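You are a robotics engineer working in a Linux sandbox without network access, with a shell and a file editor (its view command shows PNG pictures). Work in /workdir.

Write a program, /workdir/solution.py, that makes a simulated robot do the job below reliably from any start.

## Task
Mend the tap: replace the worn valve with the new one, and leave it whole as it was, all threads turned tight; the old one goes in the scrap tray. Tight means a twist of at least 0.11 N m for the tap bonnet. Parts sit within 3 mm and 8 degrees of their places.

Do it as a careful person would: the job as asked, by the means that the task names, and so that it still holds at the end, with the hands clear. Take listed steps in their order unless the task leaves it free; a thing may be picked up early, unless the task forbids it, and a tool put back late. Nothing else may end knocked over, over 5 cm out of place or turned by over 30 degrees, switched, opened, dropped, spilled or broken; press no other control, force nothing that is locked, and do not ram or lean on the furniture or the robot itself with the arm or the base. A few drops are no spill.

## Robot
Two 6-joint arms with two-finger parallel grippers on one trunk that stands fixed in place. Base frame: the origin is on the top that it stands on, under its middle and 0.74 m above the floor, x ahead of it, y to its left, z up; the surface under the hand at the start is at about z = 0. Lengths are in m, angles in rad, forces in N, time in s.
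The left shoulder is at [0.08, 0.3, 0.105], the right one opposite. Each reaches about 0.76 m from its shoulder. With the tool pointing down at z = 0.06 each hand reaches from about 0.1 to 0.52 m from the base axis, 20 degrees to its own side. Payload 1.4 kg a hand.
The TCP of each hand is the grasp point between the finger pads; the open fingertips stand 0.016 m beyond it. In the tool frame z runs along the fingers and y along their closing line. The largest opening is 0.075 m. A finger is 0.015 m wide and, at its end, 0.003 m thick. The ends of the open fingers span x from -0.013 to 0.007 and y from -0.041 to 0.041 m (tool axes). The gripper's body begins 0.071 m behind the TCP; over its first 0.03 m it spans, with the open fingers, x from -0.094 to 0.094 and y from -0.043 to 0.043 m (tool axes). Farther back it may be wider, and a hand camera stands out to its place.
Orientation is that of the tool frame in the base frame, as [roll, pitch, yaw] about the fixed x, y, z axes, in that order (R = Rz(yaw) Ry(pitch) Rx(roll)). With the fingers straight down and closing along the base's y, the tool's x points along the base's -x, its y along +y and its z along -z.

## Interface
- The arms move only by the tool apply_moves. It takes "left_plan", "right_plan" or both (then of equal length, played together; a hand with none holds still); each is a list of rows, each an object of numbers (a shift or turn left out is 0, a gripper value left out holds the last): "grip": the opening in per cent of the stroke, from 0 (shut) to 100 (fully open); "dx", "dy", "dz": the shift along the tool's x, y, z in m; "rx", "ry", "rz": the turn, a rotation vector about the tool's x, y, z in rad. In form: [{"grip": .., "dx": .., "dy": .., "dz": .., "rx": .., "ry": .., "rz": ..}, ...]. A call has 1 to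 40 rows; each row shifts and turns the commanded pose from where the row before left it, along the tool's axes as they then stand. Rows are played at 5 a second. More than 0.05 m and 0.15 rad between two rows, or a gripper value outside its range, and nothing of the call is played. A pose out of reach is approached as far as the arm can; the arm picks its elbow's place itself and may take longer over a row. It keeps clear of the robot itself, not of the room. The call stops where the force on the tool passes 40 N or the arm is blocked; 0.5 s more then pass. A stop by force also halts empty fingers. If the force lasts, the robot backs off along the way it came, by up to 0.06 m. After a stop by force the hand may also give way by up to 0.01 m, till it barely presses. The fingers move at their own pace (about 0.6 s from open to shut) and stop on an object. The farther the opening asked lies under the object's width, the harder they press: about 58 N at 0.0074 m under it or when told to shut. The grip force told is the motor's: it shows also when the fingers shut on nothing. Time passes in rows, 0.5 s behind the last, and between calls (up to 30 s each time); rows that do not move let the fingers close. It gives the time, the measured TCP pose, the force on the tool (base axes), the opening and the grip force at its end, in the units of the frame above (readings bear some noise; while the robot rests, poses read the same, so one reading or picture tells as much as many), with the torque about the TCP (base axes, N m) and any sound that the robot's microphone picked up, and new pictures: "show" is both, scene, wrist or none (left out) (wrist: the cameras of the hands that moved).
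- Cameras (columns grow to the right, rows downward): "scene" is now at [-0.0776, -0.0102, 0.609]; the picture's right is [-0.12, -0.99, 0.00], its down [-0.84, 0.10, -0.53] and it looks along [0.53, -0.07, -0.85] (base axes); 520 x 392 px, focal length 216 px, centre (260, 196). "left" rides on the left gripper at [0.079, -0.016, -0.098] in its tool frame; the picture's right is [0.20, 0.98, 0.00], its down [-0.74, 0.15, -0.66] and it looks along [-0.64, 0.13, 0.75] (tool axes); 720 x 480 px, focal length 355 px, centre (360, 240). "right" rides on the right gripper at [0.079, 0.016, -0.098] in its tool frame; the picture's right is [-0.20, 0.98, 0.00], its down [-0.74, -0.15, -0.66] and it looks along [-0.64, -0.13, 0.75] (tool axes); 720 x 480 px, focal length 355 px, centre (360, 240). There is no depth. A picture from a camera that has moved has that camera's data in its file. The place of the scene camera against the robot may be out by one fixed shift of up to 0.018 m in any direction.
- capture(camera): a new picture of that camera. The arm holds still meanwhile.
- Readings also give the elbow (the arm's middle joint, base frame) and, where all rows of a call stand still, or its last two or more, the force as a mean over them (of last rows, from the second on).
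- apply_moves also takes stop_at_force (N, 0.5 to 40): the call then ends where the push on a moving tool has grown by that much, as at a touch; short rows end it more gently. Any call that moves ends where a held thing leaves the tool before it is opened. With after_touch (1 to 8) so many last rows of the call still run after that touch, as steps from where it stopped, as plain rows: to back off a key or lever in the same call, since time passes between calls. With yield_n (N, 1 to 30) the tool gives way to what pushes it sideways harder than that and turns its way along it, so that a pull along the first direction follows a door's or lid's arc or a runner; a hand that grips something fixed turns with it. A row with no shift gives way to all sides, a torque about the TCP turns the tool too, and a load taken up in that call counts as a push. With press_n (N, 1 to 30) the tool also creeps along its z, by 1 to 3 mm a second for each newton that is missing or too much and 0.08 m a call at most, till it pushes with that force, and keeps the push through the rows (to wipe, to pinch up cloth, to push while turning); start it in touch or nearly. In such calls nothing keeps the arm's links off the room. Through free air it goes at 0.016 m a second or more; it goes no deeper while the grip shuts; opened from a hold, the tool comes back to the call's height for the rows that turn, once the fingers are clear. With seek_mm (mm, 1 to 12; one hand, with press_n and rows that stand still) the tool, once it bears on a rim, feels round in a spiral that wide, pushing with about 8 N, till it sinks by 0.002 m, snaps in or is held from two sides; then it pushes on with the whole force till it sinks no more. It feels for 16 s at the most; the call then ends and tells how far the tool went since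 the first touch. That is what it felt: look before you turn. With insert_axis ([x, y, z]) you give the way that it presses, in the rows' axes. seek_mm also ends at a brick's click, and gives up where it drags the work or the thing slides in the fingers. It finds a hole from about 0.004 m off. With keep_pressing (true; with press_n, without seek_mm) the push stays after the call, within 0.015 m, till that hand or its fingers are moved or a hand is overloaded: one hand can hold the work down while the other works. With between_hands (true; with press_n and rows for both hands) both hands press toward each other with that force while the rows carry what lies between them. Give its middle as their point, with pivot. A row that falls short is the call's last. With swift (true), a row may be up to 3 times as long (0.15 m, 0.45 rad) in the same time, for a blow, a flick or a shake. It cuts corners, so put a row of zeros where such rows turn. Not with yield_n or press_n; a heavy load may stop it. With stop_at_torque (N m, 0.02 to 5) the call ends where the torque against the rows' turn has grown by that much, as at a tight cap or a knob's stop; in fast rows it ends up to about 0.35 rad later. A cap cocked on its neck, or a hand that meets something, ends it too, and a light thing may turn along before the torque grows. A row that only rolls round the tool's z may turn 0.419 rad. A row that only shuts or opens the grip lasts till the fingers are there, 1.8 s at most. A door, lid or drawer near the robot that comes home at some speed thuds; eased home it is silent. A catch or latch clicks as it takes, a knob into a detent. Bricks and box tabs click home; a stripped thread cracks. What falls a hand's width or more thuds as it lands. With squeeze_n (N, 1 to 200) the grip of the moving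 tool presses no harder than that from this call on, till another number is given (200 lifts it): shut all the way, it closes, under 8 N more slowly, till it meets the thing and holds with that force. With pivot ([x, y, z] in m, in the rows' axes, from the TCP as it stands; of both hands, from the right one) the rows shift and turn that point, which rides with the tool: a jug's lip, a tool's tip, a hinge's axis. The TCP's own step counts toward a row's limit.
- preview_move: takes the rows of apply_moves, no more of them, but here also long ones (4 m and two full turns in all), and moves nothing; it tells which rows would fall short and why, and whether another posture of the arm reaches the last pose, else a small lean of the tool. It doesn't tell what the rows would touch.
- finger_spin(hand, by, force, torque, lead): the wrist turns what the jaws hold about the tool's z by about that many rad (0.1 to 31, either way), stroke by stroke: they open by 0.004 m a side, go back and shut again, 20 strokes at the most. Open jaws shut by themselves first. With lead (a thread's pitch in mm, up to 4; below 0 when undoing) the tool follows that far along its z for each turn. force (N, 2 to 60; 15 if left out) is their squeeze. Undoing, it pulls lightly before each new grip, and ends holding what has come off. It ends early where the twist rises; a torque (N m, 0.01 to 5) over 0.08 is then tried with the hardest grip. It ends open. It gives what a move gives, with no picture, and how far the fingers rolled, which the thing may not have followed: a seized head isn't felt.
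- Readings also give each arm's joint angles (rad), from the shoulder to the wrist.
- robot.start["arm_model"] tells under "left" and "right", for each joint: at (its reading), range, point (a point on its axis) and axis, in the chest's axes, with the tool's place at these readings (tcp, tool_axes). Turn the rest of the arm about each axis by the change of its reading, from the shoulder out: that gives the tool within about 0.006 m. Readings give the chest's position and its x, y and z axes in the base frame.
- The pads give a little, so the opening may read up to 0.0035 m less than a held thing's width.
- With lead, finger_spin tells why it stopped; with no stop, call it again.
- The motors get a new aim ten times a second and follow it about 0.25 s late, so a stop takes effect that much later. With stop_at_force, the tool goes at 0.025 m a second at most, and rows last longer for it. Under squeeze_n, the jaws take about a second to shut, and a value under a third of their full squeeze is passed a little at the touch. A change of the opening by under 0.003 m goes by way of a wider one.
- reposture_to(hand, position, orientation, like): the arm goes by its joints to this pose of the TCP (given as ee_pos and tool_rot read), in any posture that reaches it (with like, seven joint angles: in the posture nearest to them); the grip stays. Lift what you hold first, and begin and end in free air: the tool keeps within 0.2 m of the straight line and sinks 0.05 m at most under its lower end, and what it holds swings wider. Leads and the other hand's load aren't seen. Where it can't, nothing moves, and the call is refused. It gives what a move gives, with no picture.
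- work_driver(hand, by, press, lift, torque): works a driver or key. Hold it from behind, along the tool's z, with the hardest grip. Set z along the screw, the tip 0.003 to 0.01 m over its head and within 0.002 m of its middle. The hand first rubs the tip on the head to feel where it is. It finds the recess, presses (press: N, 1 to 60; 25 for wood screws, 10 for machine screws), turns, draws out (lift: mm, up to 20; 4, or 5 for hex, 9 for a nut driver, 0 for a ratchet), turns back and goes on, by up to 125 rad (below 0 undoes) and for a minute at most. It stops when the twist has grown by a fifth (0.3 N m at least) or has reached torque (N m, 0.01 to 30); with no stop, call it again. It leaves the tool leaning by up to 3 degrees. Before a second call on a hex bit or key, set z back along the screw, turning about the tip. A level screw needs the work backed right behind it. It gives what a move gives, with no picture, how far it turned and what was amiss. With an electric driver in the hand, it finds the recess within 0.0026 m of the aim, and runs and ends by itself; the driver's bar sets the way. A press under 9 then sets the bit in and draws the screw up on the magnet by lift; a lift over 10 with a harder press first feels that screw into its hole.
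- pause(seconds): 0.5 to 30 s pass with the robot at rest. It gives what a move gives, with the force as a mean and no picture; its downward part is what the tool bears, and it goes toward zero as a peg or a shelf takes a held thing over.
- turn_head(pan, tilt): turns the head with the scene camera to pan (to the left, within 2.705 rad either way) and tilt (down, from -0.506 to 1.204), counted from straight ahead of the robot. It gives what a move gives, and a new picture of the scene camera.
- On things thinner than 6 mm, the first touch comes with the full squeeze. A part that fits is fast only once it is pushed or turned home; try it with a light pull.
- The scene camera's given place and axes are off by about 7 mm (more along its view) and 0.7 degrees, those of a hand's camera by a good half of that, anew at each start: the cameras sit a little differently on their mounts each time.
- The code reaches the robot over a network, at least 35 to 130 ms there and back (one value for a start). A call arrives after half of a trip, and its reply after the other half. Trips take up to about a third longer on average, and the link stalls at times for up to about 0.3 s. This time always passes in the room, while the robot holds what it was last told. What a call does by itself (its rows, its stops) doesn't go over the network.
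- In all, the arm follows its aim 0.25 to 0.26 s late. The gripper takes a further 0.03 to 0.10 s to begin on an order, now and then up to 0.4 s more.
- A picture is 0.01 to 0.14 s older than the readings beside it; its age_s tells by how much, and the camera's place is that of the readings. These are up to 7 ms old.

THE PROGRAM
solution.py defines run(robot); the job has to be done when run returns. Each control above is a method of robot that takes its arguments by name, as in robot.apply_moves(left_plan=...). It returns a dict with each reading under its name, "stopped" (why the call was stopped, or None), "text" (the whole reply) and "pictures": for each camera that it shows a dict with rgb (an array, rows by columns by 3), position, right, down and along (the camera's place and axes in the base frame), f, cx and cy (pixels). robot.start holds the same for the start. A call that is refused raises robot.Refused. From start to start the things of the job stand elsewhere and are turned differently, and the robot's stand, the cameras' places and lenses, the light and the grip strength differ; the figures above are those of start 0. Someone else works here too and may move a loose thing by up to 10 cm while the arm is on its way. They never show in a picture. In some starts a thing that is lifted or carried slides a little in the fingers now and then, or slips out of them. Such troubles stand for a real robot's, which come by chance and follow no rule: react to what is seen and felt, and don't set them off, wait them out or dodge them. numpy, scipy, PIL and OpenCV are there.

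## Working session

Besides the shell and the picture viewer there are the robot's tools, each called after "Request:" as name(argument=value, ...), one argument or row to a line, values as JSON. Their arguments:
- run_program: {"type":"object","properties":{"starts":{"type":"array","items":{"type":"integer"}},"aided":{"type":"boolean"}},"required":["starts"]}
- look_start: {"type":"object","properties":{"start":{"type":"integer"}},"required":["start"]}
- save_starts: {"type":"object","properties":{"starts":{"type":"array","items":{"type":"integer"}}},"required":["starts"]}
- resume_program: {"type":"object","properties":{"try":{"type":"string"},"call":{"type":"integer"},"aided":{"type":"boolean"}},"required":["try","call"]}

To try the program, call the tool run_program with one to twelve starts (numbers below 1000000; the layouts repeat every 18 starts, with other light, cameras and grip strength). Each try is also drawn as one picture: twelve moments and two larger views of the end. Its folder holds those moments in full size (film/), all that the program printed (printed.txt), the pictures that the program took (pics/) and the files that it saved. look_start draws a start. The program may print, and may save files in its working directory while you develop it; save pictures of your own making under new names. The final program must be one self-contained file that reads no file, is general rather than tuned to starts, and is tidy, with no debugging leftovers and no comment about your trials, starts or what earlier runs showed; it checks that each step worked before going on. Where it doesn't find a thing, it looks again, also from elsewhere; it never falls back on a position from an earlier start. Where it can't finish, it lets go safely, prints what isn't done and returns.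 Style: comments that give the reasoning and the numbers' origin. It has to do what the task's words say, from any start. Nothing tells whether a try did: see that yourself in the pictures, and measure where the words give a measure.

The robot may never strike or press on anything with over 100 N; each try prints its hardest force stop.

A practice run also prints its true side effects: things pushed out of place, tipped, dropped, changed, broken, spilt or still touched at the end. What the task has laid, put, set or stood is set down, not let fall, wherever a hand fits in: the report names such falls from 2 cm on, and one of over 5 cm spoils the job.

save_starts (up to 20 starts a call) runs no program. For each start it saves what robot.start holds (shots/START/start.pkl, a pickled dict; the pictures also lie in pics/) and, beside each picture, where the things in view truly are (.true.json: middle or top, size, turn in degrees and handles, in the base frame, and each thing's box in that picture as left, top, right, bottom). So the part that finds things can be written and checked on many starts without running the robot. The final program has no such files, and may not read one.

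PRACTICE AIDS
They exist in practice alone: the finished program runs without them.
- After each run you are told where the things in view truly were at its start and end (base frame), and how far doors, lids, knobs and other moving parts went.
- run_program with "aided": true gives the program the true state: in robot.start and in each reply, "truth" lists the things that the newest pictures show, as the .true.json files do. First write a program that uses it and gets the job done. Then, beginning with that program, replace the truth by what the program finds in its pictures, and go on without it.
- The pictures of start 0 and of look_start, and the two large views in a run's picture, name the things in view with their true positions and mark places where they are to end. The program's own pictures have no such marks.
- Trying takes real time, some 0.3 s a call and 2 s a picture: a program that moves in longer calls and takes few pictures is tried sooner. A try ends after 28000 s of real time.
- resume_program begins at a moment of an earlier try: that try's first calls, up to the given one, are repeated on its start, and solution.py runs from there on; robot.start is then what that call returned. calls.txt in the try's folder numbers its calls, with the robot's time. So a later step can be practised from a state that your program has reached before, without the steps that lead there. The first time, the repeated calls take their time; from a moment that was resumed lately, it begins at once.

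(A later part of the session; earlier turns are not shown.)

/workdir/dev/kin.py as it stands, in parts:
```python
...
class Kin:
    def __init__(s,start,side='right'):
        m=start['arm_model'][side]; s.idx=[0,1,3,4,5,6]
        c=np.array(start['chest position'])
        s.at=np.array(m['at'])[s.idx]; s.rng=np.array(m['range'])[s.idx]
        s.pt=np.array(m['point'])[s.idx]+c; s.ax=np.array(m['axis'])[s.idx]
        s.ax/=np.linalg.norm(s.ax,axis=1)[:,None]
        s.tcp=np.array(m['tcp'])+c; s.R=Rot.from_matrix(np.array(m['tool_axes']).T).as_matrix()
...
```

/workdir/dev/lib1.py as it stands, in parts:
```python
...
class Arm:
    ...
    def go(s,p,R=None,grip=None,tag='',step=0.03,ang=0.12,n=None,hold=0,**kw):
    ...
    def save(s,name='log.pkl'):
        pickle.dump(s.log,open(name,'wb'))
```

View /tmp/a.png

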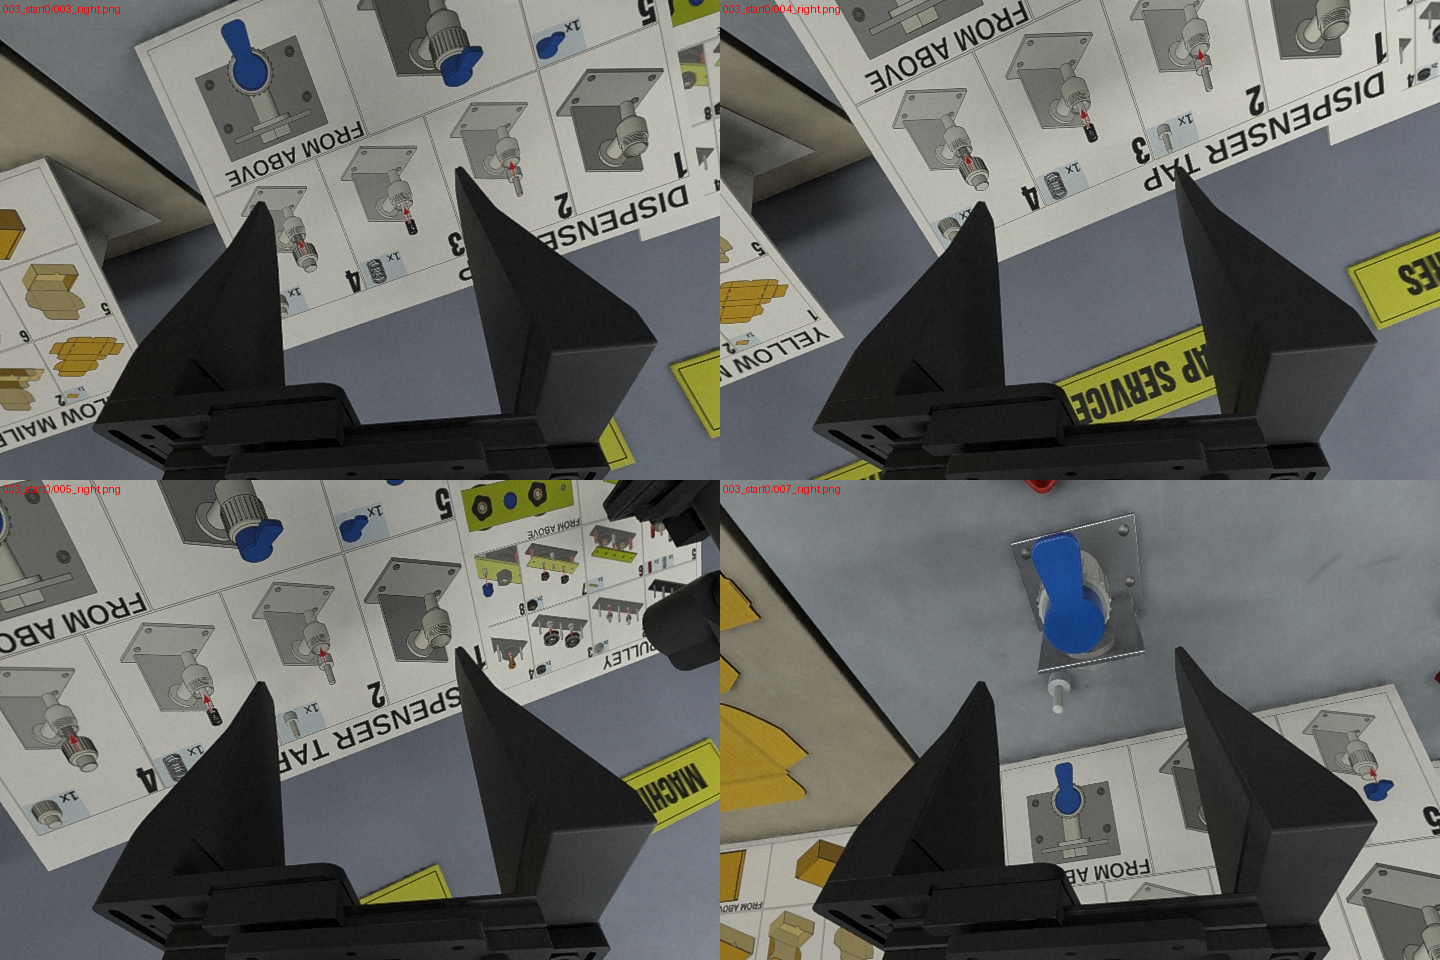

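View /tmp/b.png

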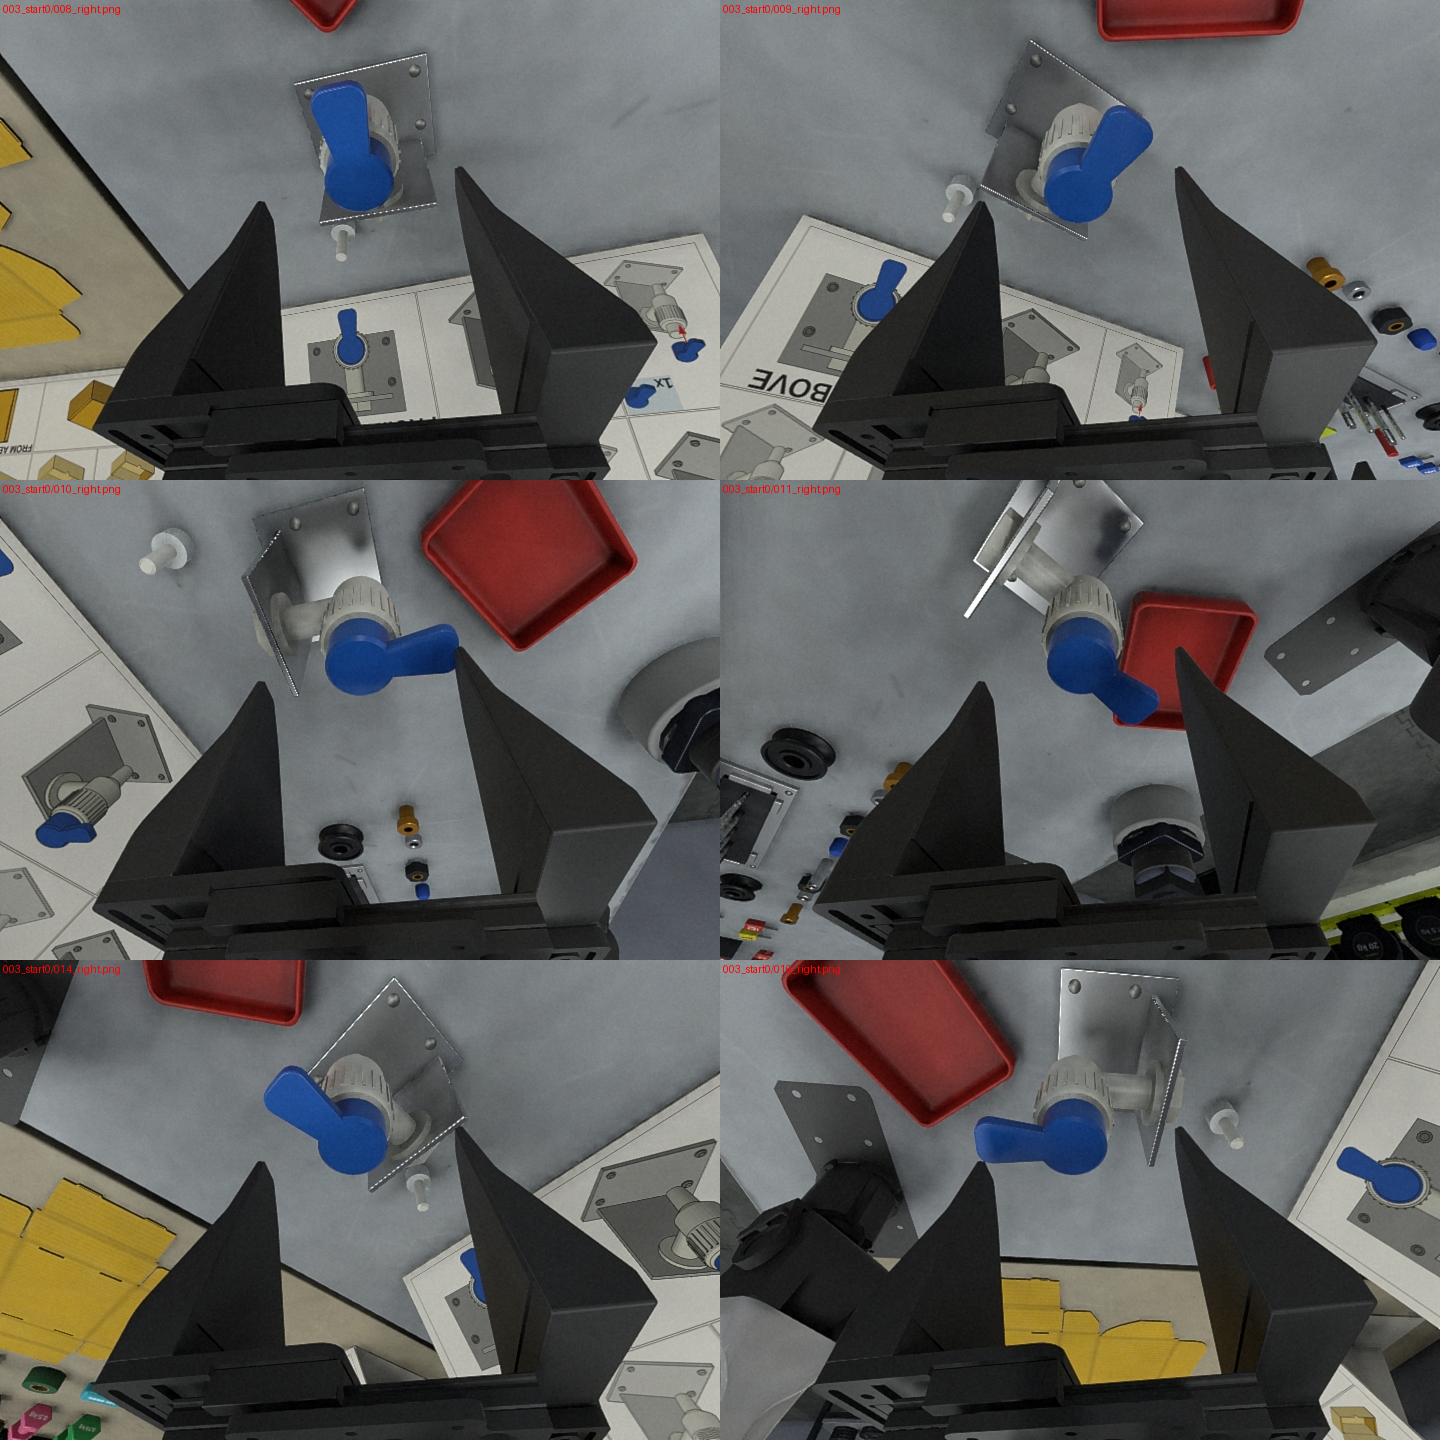

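View /tmp/c.png

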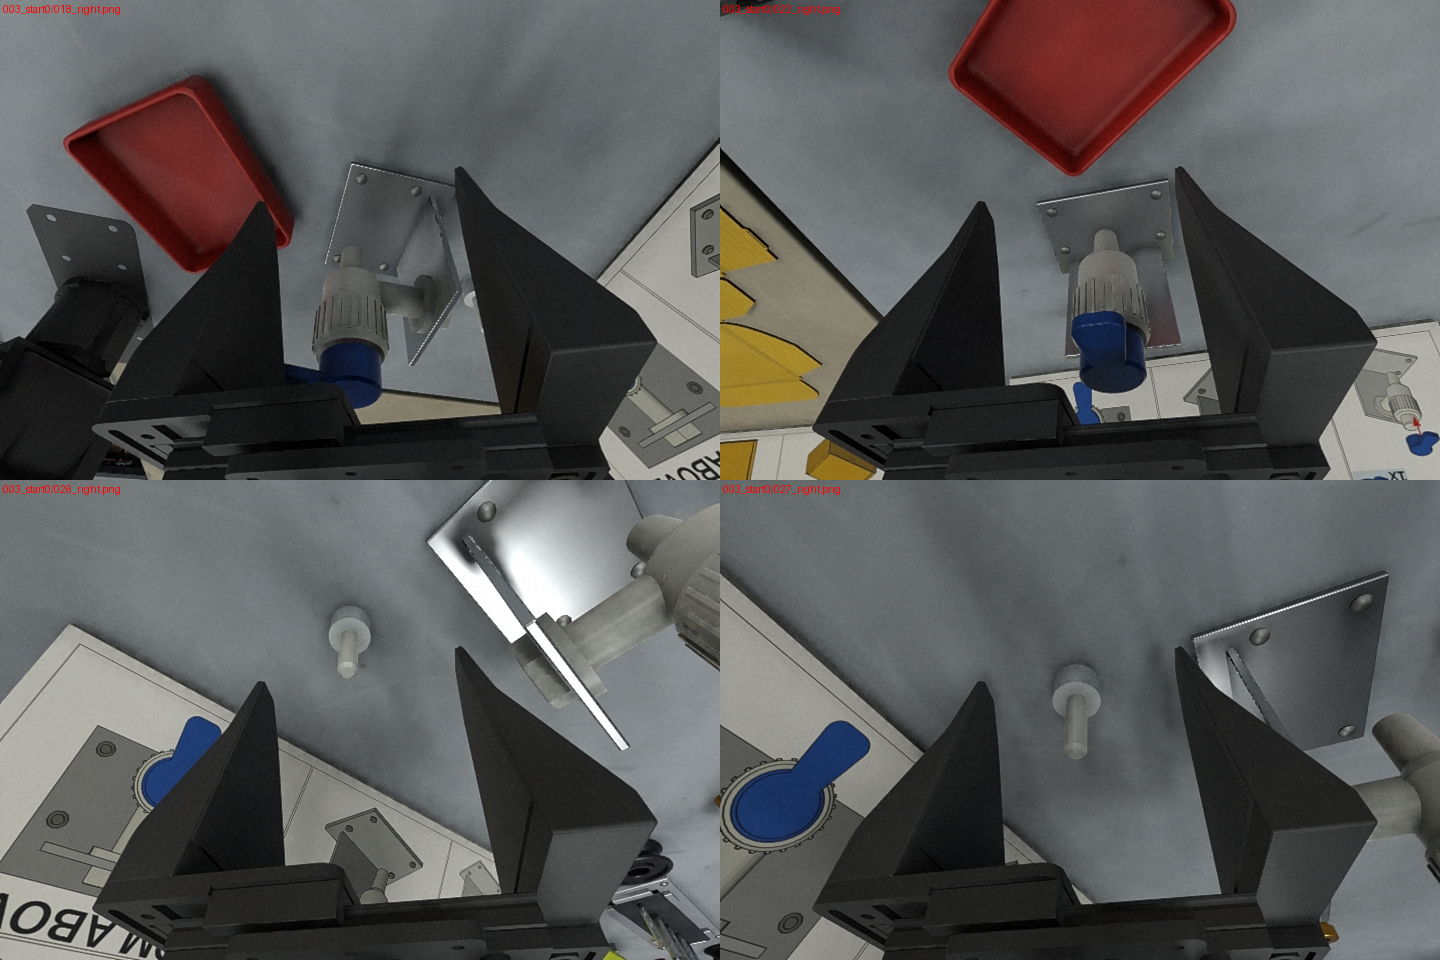

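```bash
cd /workdir; python3 -c "
from PIL import Image
a=Image.open('runs/003_start0/pics/005_right.png').crop((0,0,480,380)).rotate(180).resize((1440,1140),Image.LANCZOS); a.save('/tmp/a.png')
a=Image.open('runs/003_start0/pics/018_right.png').crop((260,150,480,420)).rotate(180).resize((880,1080),Image.LANCZOS)
b=Image.open('runs/003_start0/pics/027_right.png').crop((300,160,410,295)).rotate(180).resize((880,1080),Image.LANCZOS)
M=Image.new('RGB',(1760,1080));M.paste(a,(0,0));M.paste(b,(880,0));M.save('/tmp/b.png')
"
```

```text
(no output)
```

View /tmp/a.png

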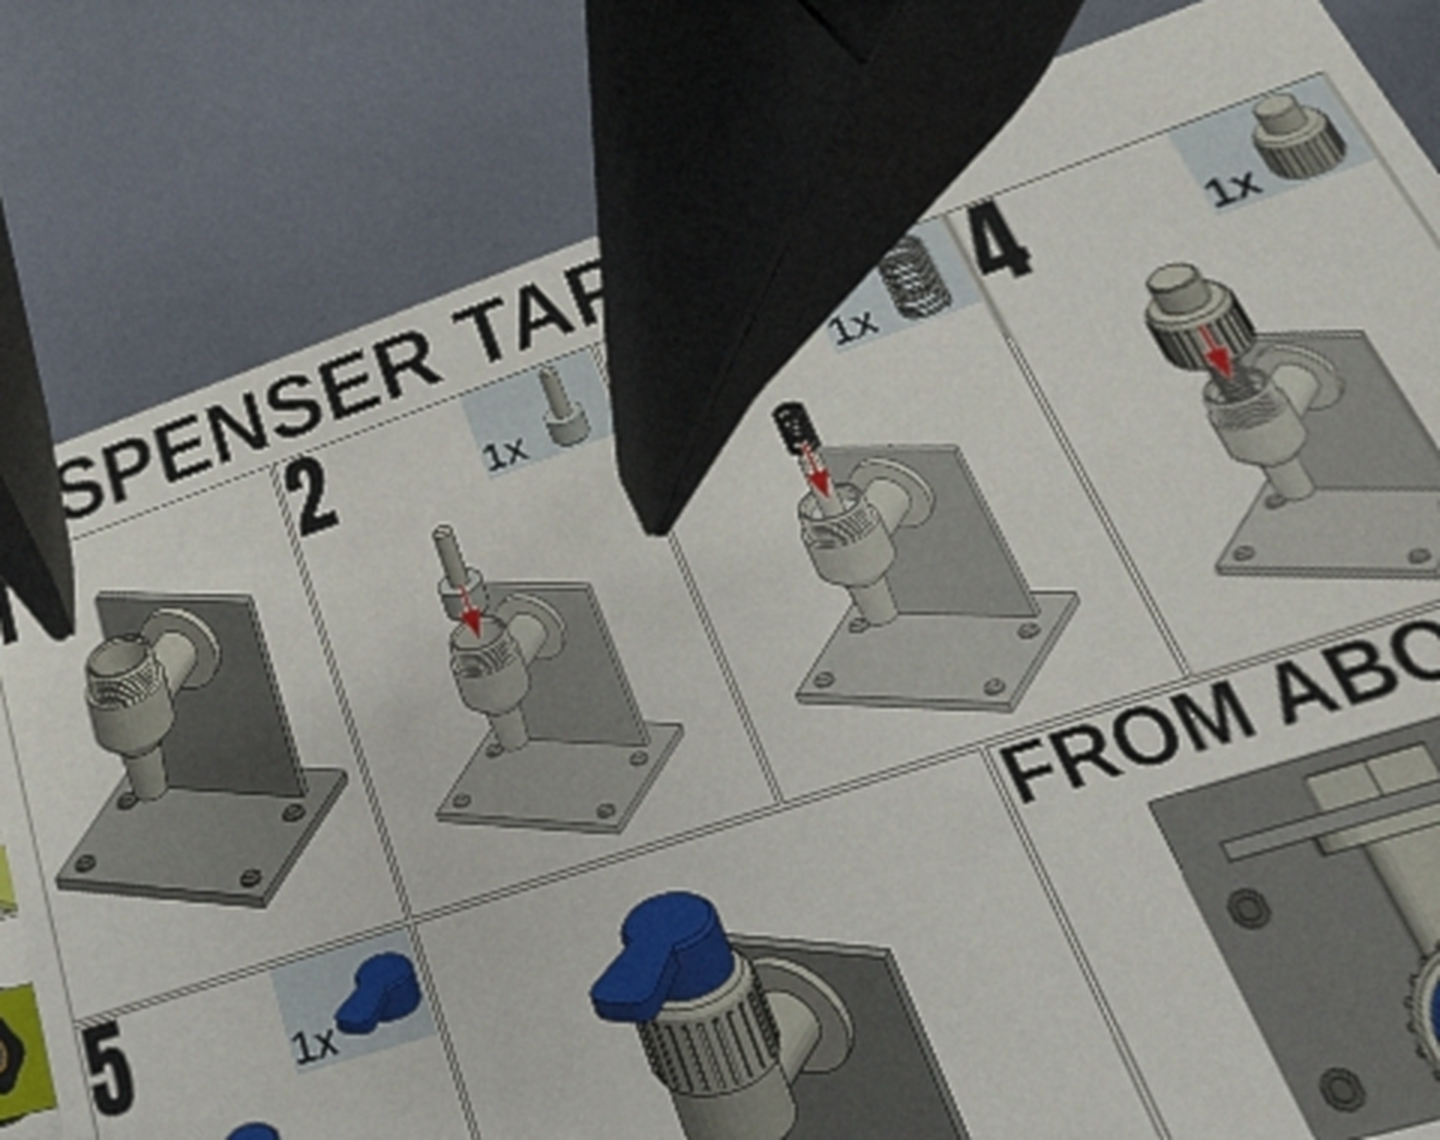

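View /tmp/b.png

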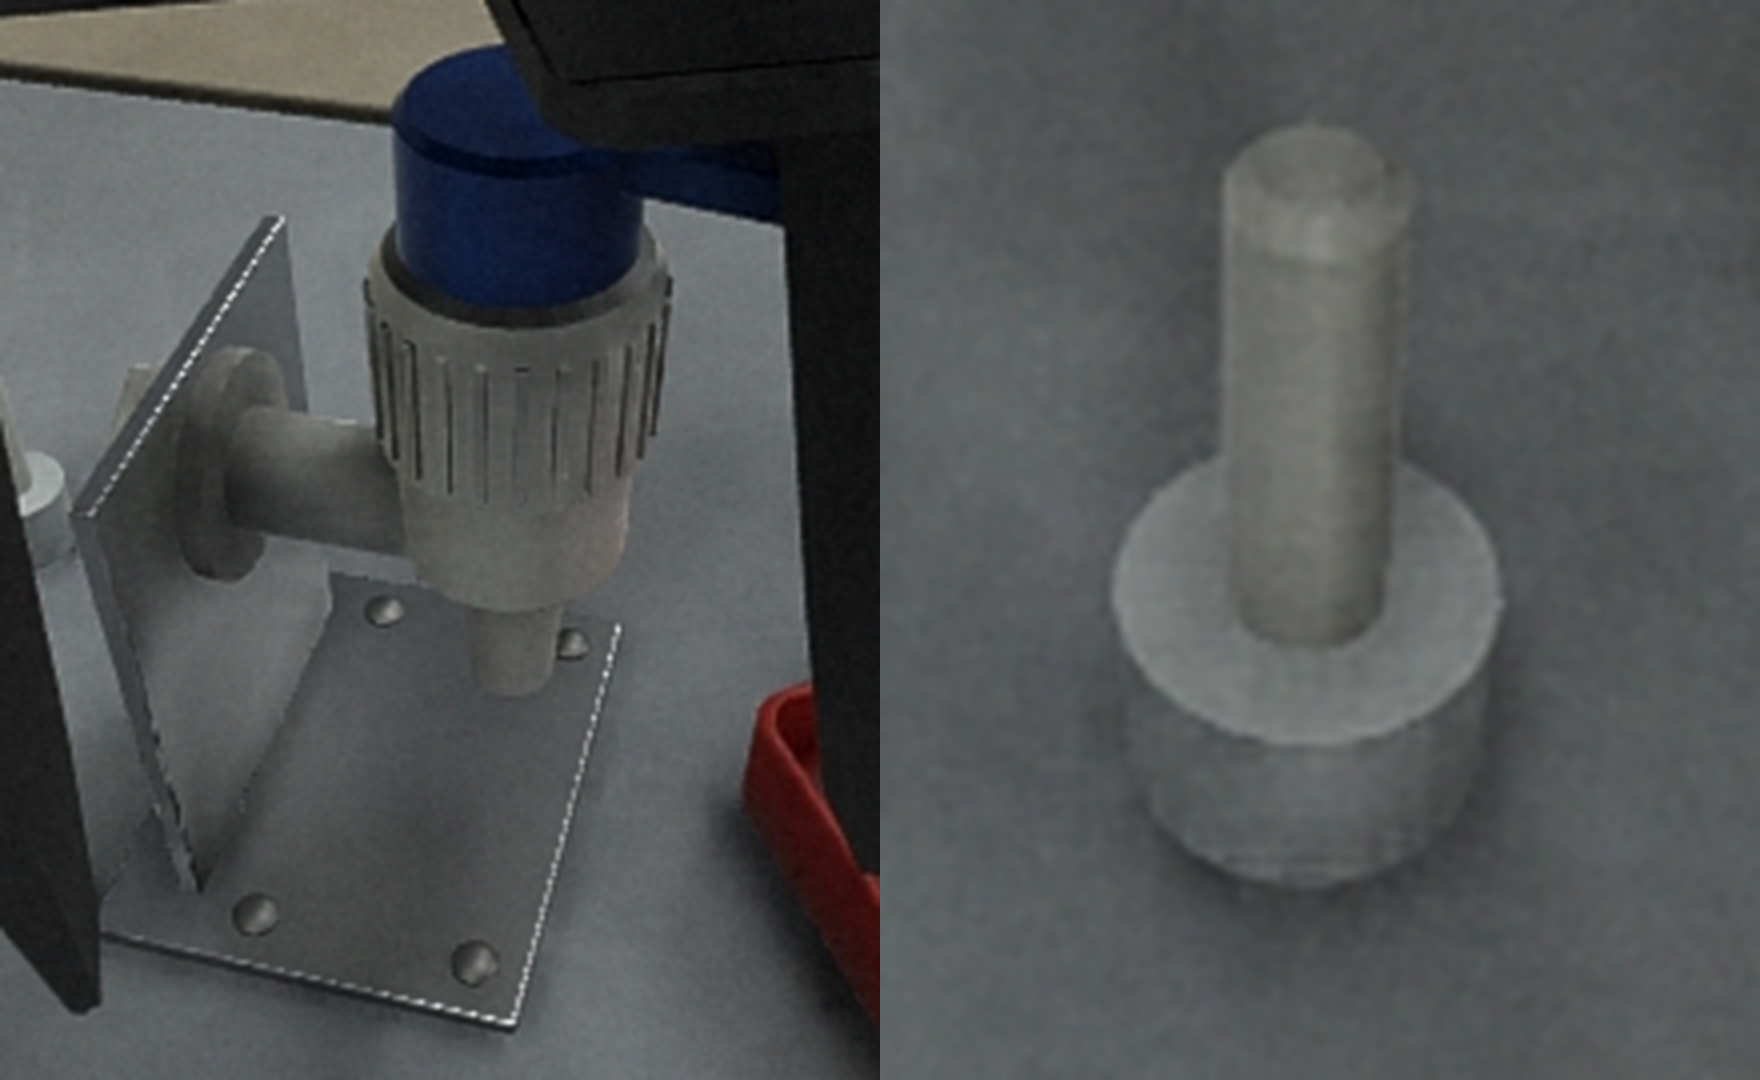

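```bash
cd /workdir; cat > dev/vz.py <<'EOF'
import numpy as np, json, cv2, pickle
from scipy.spatial.transform import Rotation as Rot
np.set_printoptions(precision=4, suppress=True, linewidth=200)
def load(path):
    j=json.load(open(path[:-4]+'.json')); j['rgb']=cv2.imread(path)[:,:,::-1].copy(); return j
def camRt(j):
    return Rot.from_matrix(np.array([j['right'],j['down'],j['along']]).T).as_matrix(), np.array(j['position'],float)
def proj(R,t,X,f=355.1,cx=360,cy=240):
    Y=(np.asarray(X)-t)@R
    return np.stack([f*Y[...,0]/Y[...,2]+cx,f*Y[...,1]/Y[...,2]+cy],-1)
def zoom(rgb,box,s,gain=1.0,grid=10):
    x0,y0,x1,y1=box
    im=cv2.resize(np.clip(rgb[y0:y1,x0:x1]*gain,0,255).astype(np.uint8),None,fx=s,fy=s,interpolation=cv2.INTER_CUBIC)
    if grid:
        for x in range(-(-x0//grid)*grid,x1,grid):
            u=int((x-x0+.5)*s); cv2.line(im,(u,0),(u,8),(255,255,0),1)
            if x%(2*grid)==0: cv2.putText(im,str(x),(u-12,20),0,0.4,(255,255,0),1)
            for y in range(-(-y0//grid)*grid,y1,grid): im[int((y-y0+.5)*s),u]=(255,255,0)
        for y in range(-(-y0//grid)*grid,y1,grid):
            v=int((y-y0+.5)*s); cv2.line(im,(0,v),(8,v),(255,255,0),1)
            if y%(2*grid)==0: cv2.putText(im,str(y),(10,v+4),0,0.4,(255,255,0),1)
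    return im
def dots(im,box,s,uv,col=(255,0,0),r=1):
    for u,v in np.reshape(uv,(-1,2)):
        if np.isfinite(u) and abs(u)<1e4 and abs(v)<1e4: cv2.circle(im,(int(round((u-box[0]+.5)*s*16-8)),int(round((v-box[1]+.5)*s*16-8))),int(r*16),col,-1,cv2.LINE_AA,4)
def tile(ims,cols,out):
    h=max(i.shape[0] for i in ims);w=max(i.shape[1] for i in ims)
    M=np.zeros((h*((len(ims)+cols-1)//cols),w*cols,3),np.uint8)
    for i,im in enumerate(ims): M[(i//cols)*h:(i//cols)*h+im.shape[0],(i%cols)*w:(i%cols)*w+im.shape[1]]=im
    cv2.imwrite(out,M[:,:,::-1])
def circ(c,r,n=48):
    a=np.linspace(0,2*np.pi,n,endpoint=False); return np.array(c)+r*np.stack([np.cos(a),np.sin(a),0*a],1)
EOF
cat > /tmp/t.py <<'EOF'
import sys; sys.path.insert(0,'/workdir/dev')
from vz import *
ims=[]
for n in ['008','009','010','011','014','016']:
    j=load(f'/workdir/runs/003_start0/pics/{n}_right.png'); R,t=camRt(j)
    box=(220,0,500,250); im=zoom(j['rgb'],box,2)
    dots(im,box,2,proj(R,t,circ([.246,-.16,.128],.0145)))
    dots(im,box,2,proj(R,t,circ([.246,-.16,.084],.0185)))
    dots(im,box,2,proj(R,t,circ([.359,-.201,.0],.0105)))
    ims.append(im)
tile(ims,3,'/tmp/a.png')
EOF
python3 /tmp/t.py
```

```text
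(no output)
```

View /tmp/a.png

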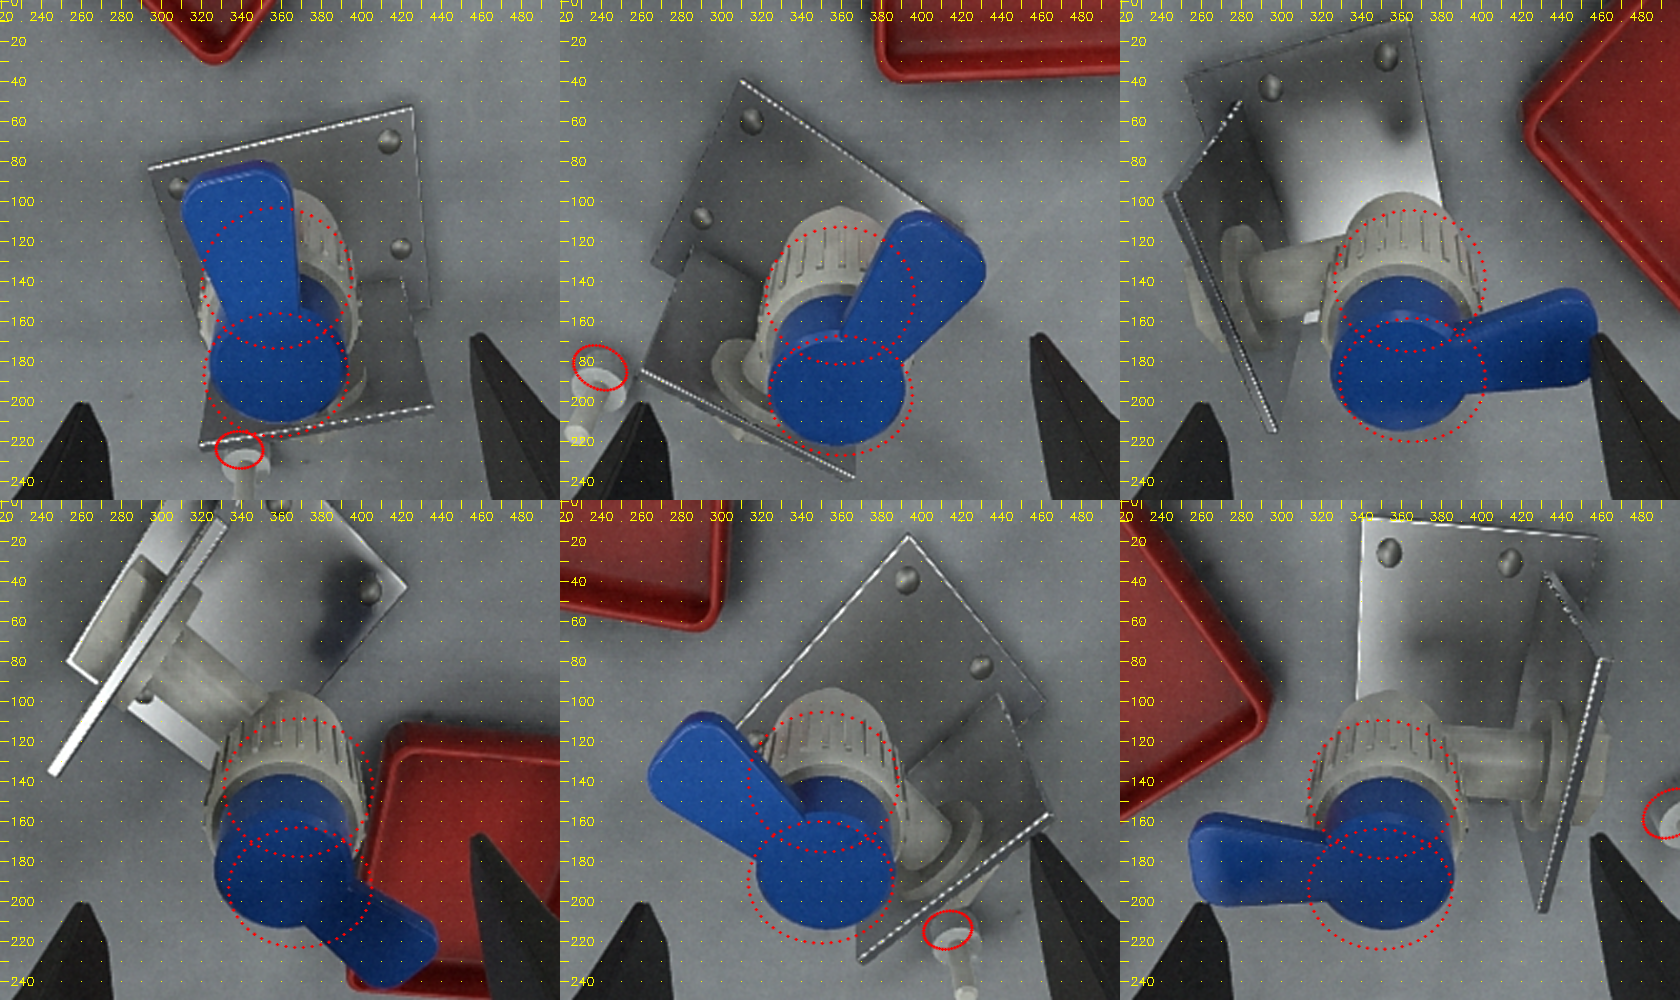

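```bash
cd /workdir; cat > dev/e2.py <<'EOF'
def run(robot):
    a=Arm(robot)
    P=pose_at
    def tr(tag):
        for t in a.last.get('truth',[]):
            if t['name'].startswith('tap') and 'leaf' not in t['name'] and 'scrap' not in t['name'] or 'valve' in t['name']: print('   ',tag,t)
    a.go(*P([0.35,-0.28,0.16],0,0.1),tag='up')
    a.go(*P([0.246,-0.16,0.165],0,0.0),tag='tap',hold=2)
    for i in range(8): a.go(a.cp+[0,0.001,0],tag='y')
    for i in range(10): a.go(a.cp+[0,-0.001,0],tag='-y')
    a.go(*P([0.246,-0.16,0.16],0,0.0),tag='tap',grip=60,hold=3,show='wrist')
    a.go(*P([0.246,-0.16,0.128],0,0.0),tag='down',step=0.01,hold=2,show='wrist')
    a.go(a.cp,grip=0,hold=6,tag='close',squeeze_n=30,show='wrist'); tr('')
    for i in range(6):
        a.go(a.cp+[0,0,0.006],n=2,tag='pull',show='wrist' if i%2 else 'none'); tr('')
    a.go(*P([0.246,-0.04,0.165],0,0.0),tag='over',show='both'); tr('')
    a.go(*P([0.246,-0.04,0.03],0,0.0),tag='down',show='wrist'); tr('')
    a.go(*P([0.246,-0.04,0.016],0,0.0),tag='down',show='wrist',step=0.005,hold=2); tr('')
    a.go(a.cp,grip=60,hold=4,tag='open',show='wrist'); tr('')
    a.go(*P([0.246,-0.04,0.16],0,0.0),tag='up',show='wrist'); tr('')
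    a.go(*P([0.246,-0.16,0.16],0,0.0),tag='tap',grip=75,hold=3,show='wrist'); tr('')
    a.go(*P([0.246,-0.16,0.104],0,0.0),tag='down',step=0.01,hold=2,show='wrist'); tr('')
    a.save()
EOF
cat dev/kin.py dev/lib1.py dev/e2.py > solution.py
```

```text
(no output)
```

Request:
run_program(
  starts=[0],
  aided=true,
)

```text
start 0: the program ran to its end; ended at 44 s after 36 calls; force stops 0; side effects: none; picture: runs/004_start0/film.png
truly, at the start (base frame, m): new valve middle [0.359, -0.201, 0.024], turned 90.0 degrees; tap bonnet middle [0.246, -0.16, 0.104], turned -90.0 degrees; tap lever middle [0.233, -0.16, 0.12], turned -90.0 degrees; tap scrap top [0.143, -0.151, 0.004], turned -145.0 degrees; pulley frame middle [0.376, 0.36, 0.038], turned -90.0 degrees; cover plate middle [0.486, 0.36, 0.015], turned -90.0 degrees; cable guard middle [0.436, 0.16, 0.02], turned -90.0 degrees; rubber bumper middle [0.261, 0.325, 0.009], turned -90.0 degrees; star knob middle [0.261, 0.255, 0.009], turned -90.0 degrees; pulley wheel middle [0.346, 0.16, 0.01], turned -90.0 degrees; long spacer middle [0.261, 0.395, 0.02], turned -90.0 degrees; short spacer middle [0.256, 0.185, 0.005], turned -90.0 degrees; brass bush middle [0.256, 0.12, 0.014], turned -90.0 degrees; tap leaflet middle [0.543, -0.091, 0.133], turned -86.0 degrees; pulley leaflet middle [0.665, 0.36, 0.133], turned -90.0 degrees; yellow mailer left lid wing middle [0.364, -0.533, 0.002], turned to 0.0 degrees (shut 90.0, open 0.0)
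truly, at the end (base frame, m): new valve middle [0.359, -0.201, 0.024], turned 90.0 degrees; tap bonnet middle [0.246, -0.16, 0.104], turned -90.0 degrees; tap lever middle [0.235, -0.041, 0.009], turned -90.0 degrees; tap scrap top [0.143, -0.151, 0.004], turned -145.0 degrees; pulley frame middle [0.376, 0.36, 0.038], turned -90.0 degrees; scrap tray middle [0.143, -0.151, 0.013], turned -145.0 degrees; cover plate middle [0.486, 0.36, 0.015], turned -90.0 degrees; cable guard middle [0.436, 0.16, 0.02], turned -90.0 degrees; rubber bumper middle [0.261, 0.325, 0.009], turned -90.0 degrees; star knob middle [0.261, 0.255, 0.009], turned -90.0 degrees; pulley wheel middle [0.346, 0.16, 0.01], turned -90.0 degrees; long spacer middle [0.261, 0.395, 0.02], turned -90.0 degrees; short spacer middle [0.256, 0.185, 0.005], turned -90.0 degrees; brass bush middle [0.256, 0.12, 0.014], turned -90.0 degrees; pulley leaflet middle [0.665, 0.36, 0.133], turned -90.0 degrees; pulley wheel middle [0.346, 0.56, 0.01], turned -90.0 degrees
truly, parts that move: yellow mailer left lid wing turns from 90 (shut) to 0 (open) degrees: 0 at the start, 0 to 0 on the way, 0 at the end; yellow mailer left inner wall turns from 90 (shut) to 0 (open) degrees: 0 at the start, 0 to 0 on the way, 0 at the end
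]}
     {'name': 'tap lever', 'centre': [0.235, -0.041, 0.011], 'size': [0.029, 0.054, 0.017], 'yaw': -90.0, 'tilt': 1, 'foot_top_z': [0.002, 0.02]}
[open] t=37.5 p=[ 0.2458 -0.0392  0.0197] c-p=[ 0.2 -0.8 -3.7] re=[-0.5  0.2 -0. ] F=[1.0, 0.0, 0.5] T=[-0.02, 0.04, 0.02] w=0.0451 gf=0.1 stop=None []
     {'name': 'new valve', 'centre': [0.359, -0.201, 0.024], 'size': [0.021, 0.021, 0.047], 'yaw': 90.0, 'tilt': 0, 'foot_top_z': [0.0, 0.047]}
     {'name': 'tap bonnet', 'centre': [0.246, -0.16, 0.104], 'size': [0.037, 0.037, 0.042], 'yaw': -90.0, 'tilt': 0, 'foot_top_z': [0.084, 0.125]}
     {'name': 'tap lever', 'centre': [0.235, -0.041, 0.009], 'size': [0.029, 0.054, 0.017], 'yaw': -90.0, 'tilt': 0, 'foot_top_z': [0.0, 0.017]}
[up] t=39.2 p=[ 0.246  -0.0404  0.1567] c-p=[0.  0.4 3.3] re=[ 0.1 -0.3 -0.1] F=[-1.2, -2.0, -1.7] T=[0.05, -0.03, 0.02] w=0.0451 gf=0.1 stop=None []
     {'name': 'new valve', 'centre': [0.359, -0.201, 0.024], 'size': [0.021, 0.021, 0.047], 'yaw': 90.0, 'tilt': 0, 'foot_top_z': [0.0, 0.047]}
     {'name': 'tap bonnet', 'centre': [0.246, -0.16, 0.104], 'size': [0.037, 0.037, 0.042], 'yaw': -90.0, 'tilt': 0, 'foot_top_z': [0.084, 0.125]}
     {'name': 'tap lever', 'centre': [0.235, -0.041, 0.009], 'size': [0.029, 0.054, 0.017], 'yaw': -90.0, 'tilt': 0, 'foot_top_z': [0.0, 0.017]}
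[tap] t=41.2 p=[ 0.2466 -0.1574  0.1605] c-p=[-0.6 -2.6 -0.5] re=[ 0.2 -0.   0. ] F=[2.0, 1.3, 1.2] T=[-0.01, 0.03, -0.01] w=0.0561 gf=0.1 stop=None []
     {'name': 'new valve', 'centre': [0.359, -0.201, 0.024], 'size': [0.021, 0.021, 0.047], 'yaw': 90.0, 'tilt': 0, 'foot_top_z': [0.0, 0.047]}
     {'name': 'tap bonnet', 'centre': [0.246, -0.16, 0.104], 'size': [0.037, 0.037, 0.042], 'yaw': -90.0, 'tilt': 0, 'foot_top_z': [0.084, 0.125]}
     {'name': 'tap lever', 'centre': [0.235, -0.041, 0.009], 'size': [0.029, 0.054, 0.017], 'yaw': -90.0, 'tilt': 0, 'foot_top_z': [0.0, 0.017]}
[down] t=43.5 p=[ 0.2451 -0.1587  0.1053] c-p=[ 0.9 -1.3 -1.3] re=[ 0.3 -0.1  0. ] F=[0.8, -0.3, 0.4] T=[-0.04, 0.02, 0.03] w=0.0561 gf=0.1 stop=None []
     {'name': 'new valve', 'centre': [0.359, -0.201, 0.024], 'size': [0.021, 0.021, 0.047], 'yaw': 90.0, 'tilt': 0, 'foot_top_z': [0.0, 0.047]}
     {'name': 'tap bonnet', 'centre': [0.246, -0.16, 0.104], 'size': [0.037, 0.037, 0.042], 'yaw': -90.0, 'tilt': 0, 'foot_top_z': [0.084, 0.125]}
     {'name': 'tap lever', 'centre': [0.235, -0.041, 0.009], 'size': [0.029, 0.054, 0.017], 'yaw': -90.0, 'tilt': 0, 'foot_top_z': [0.0, 0.017]}
```

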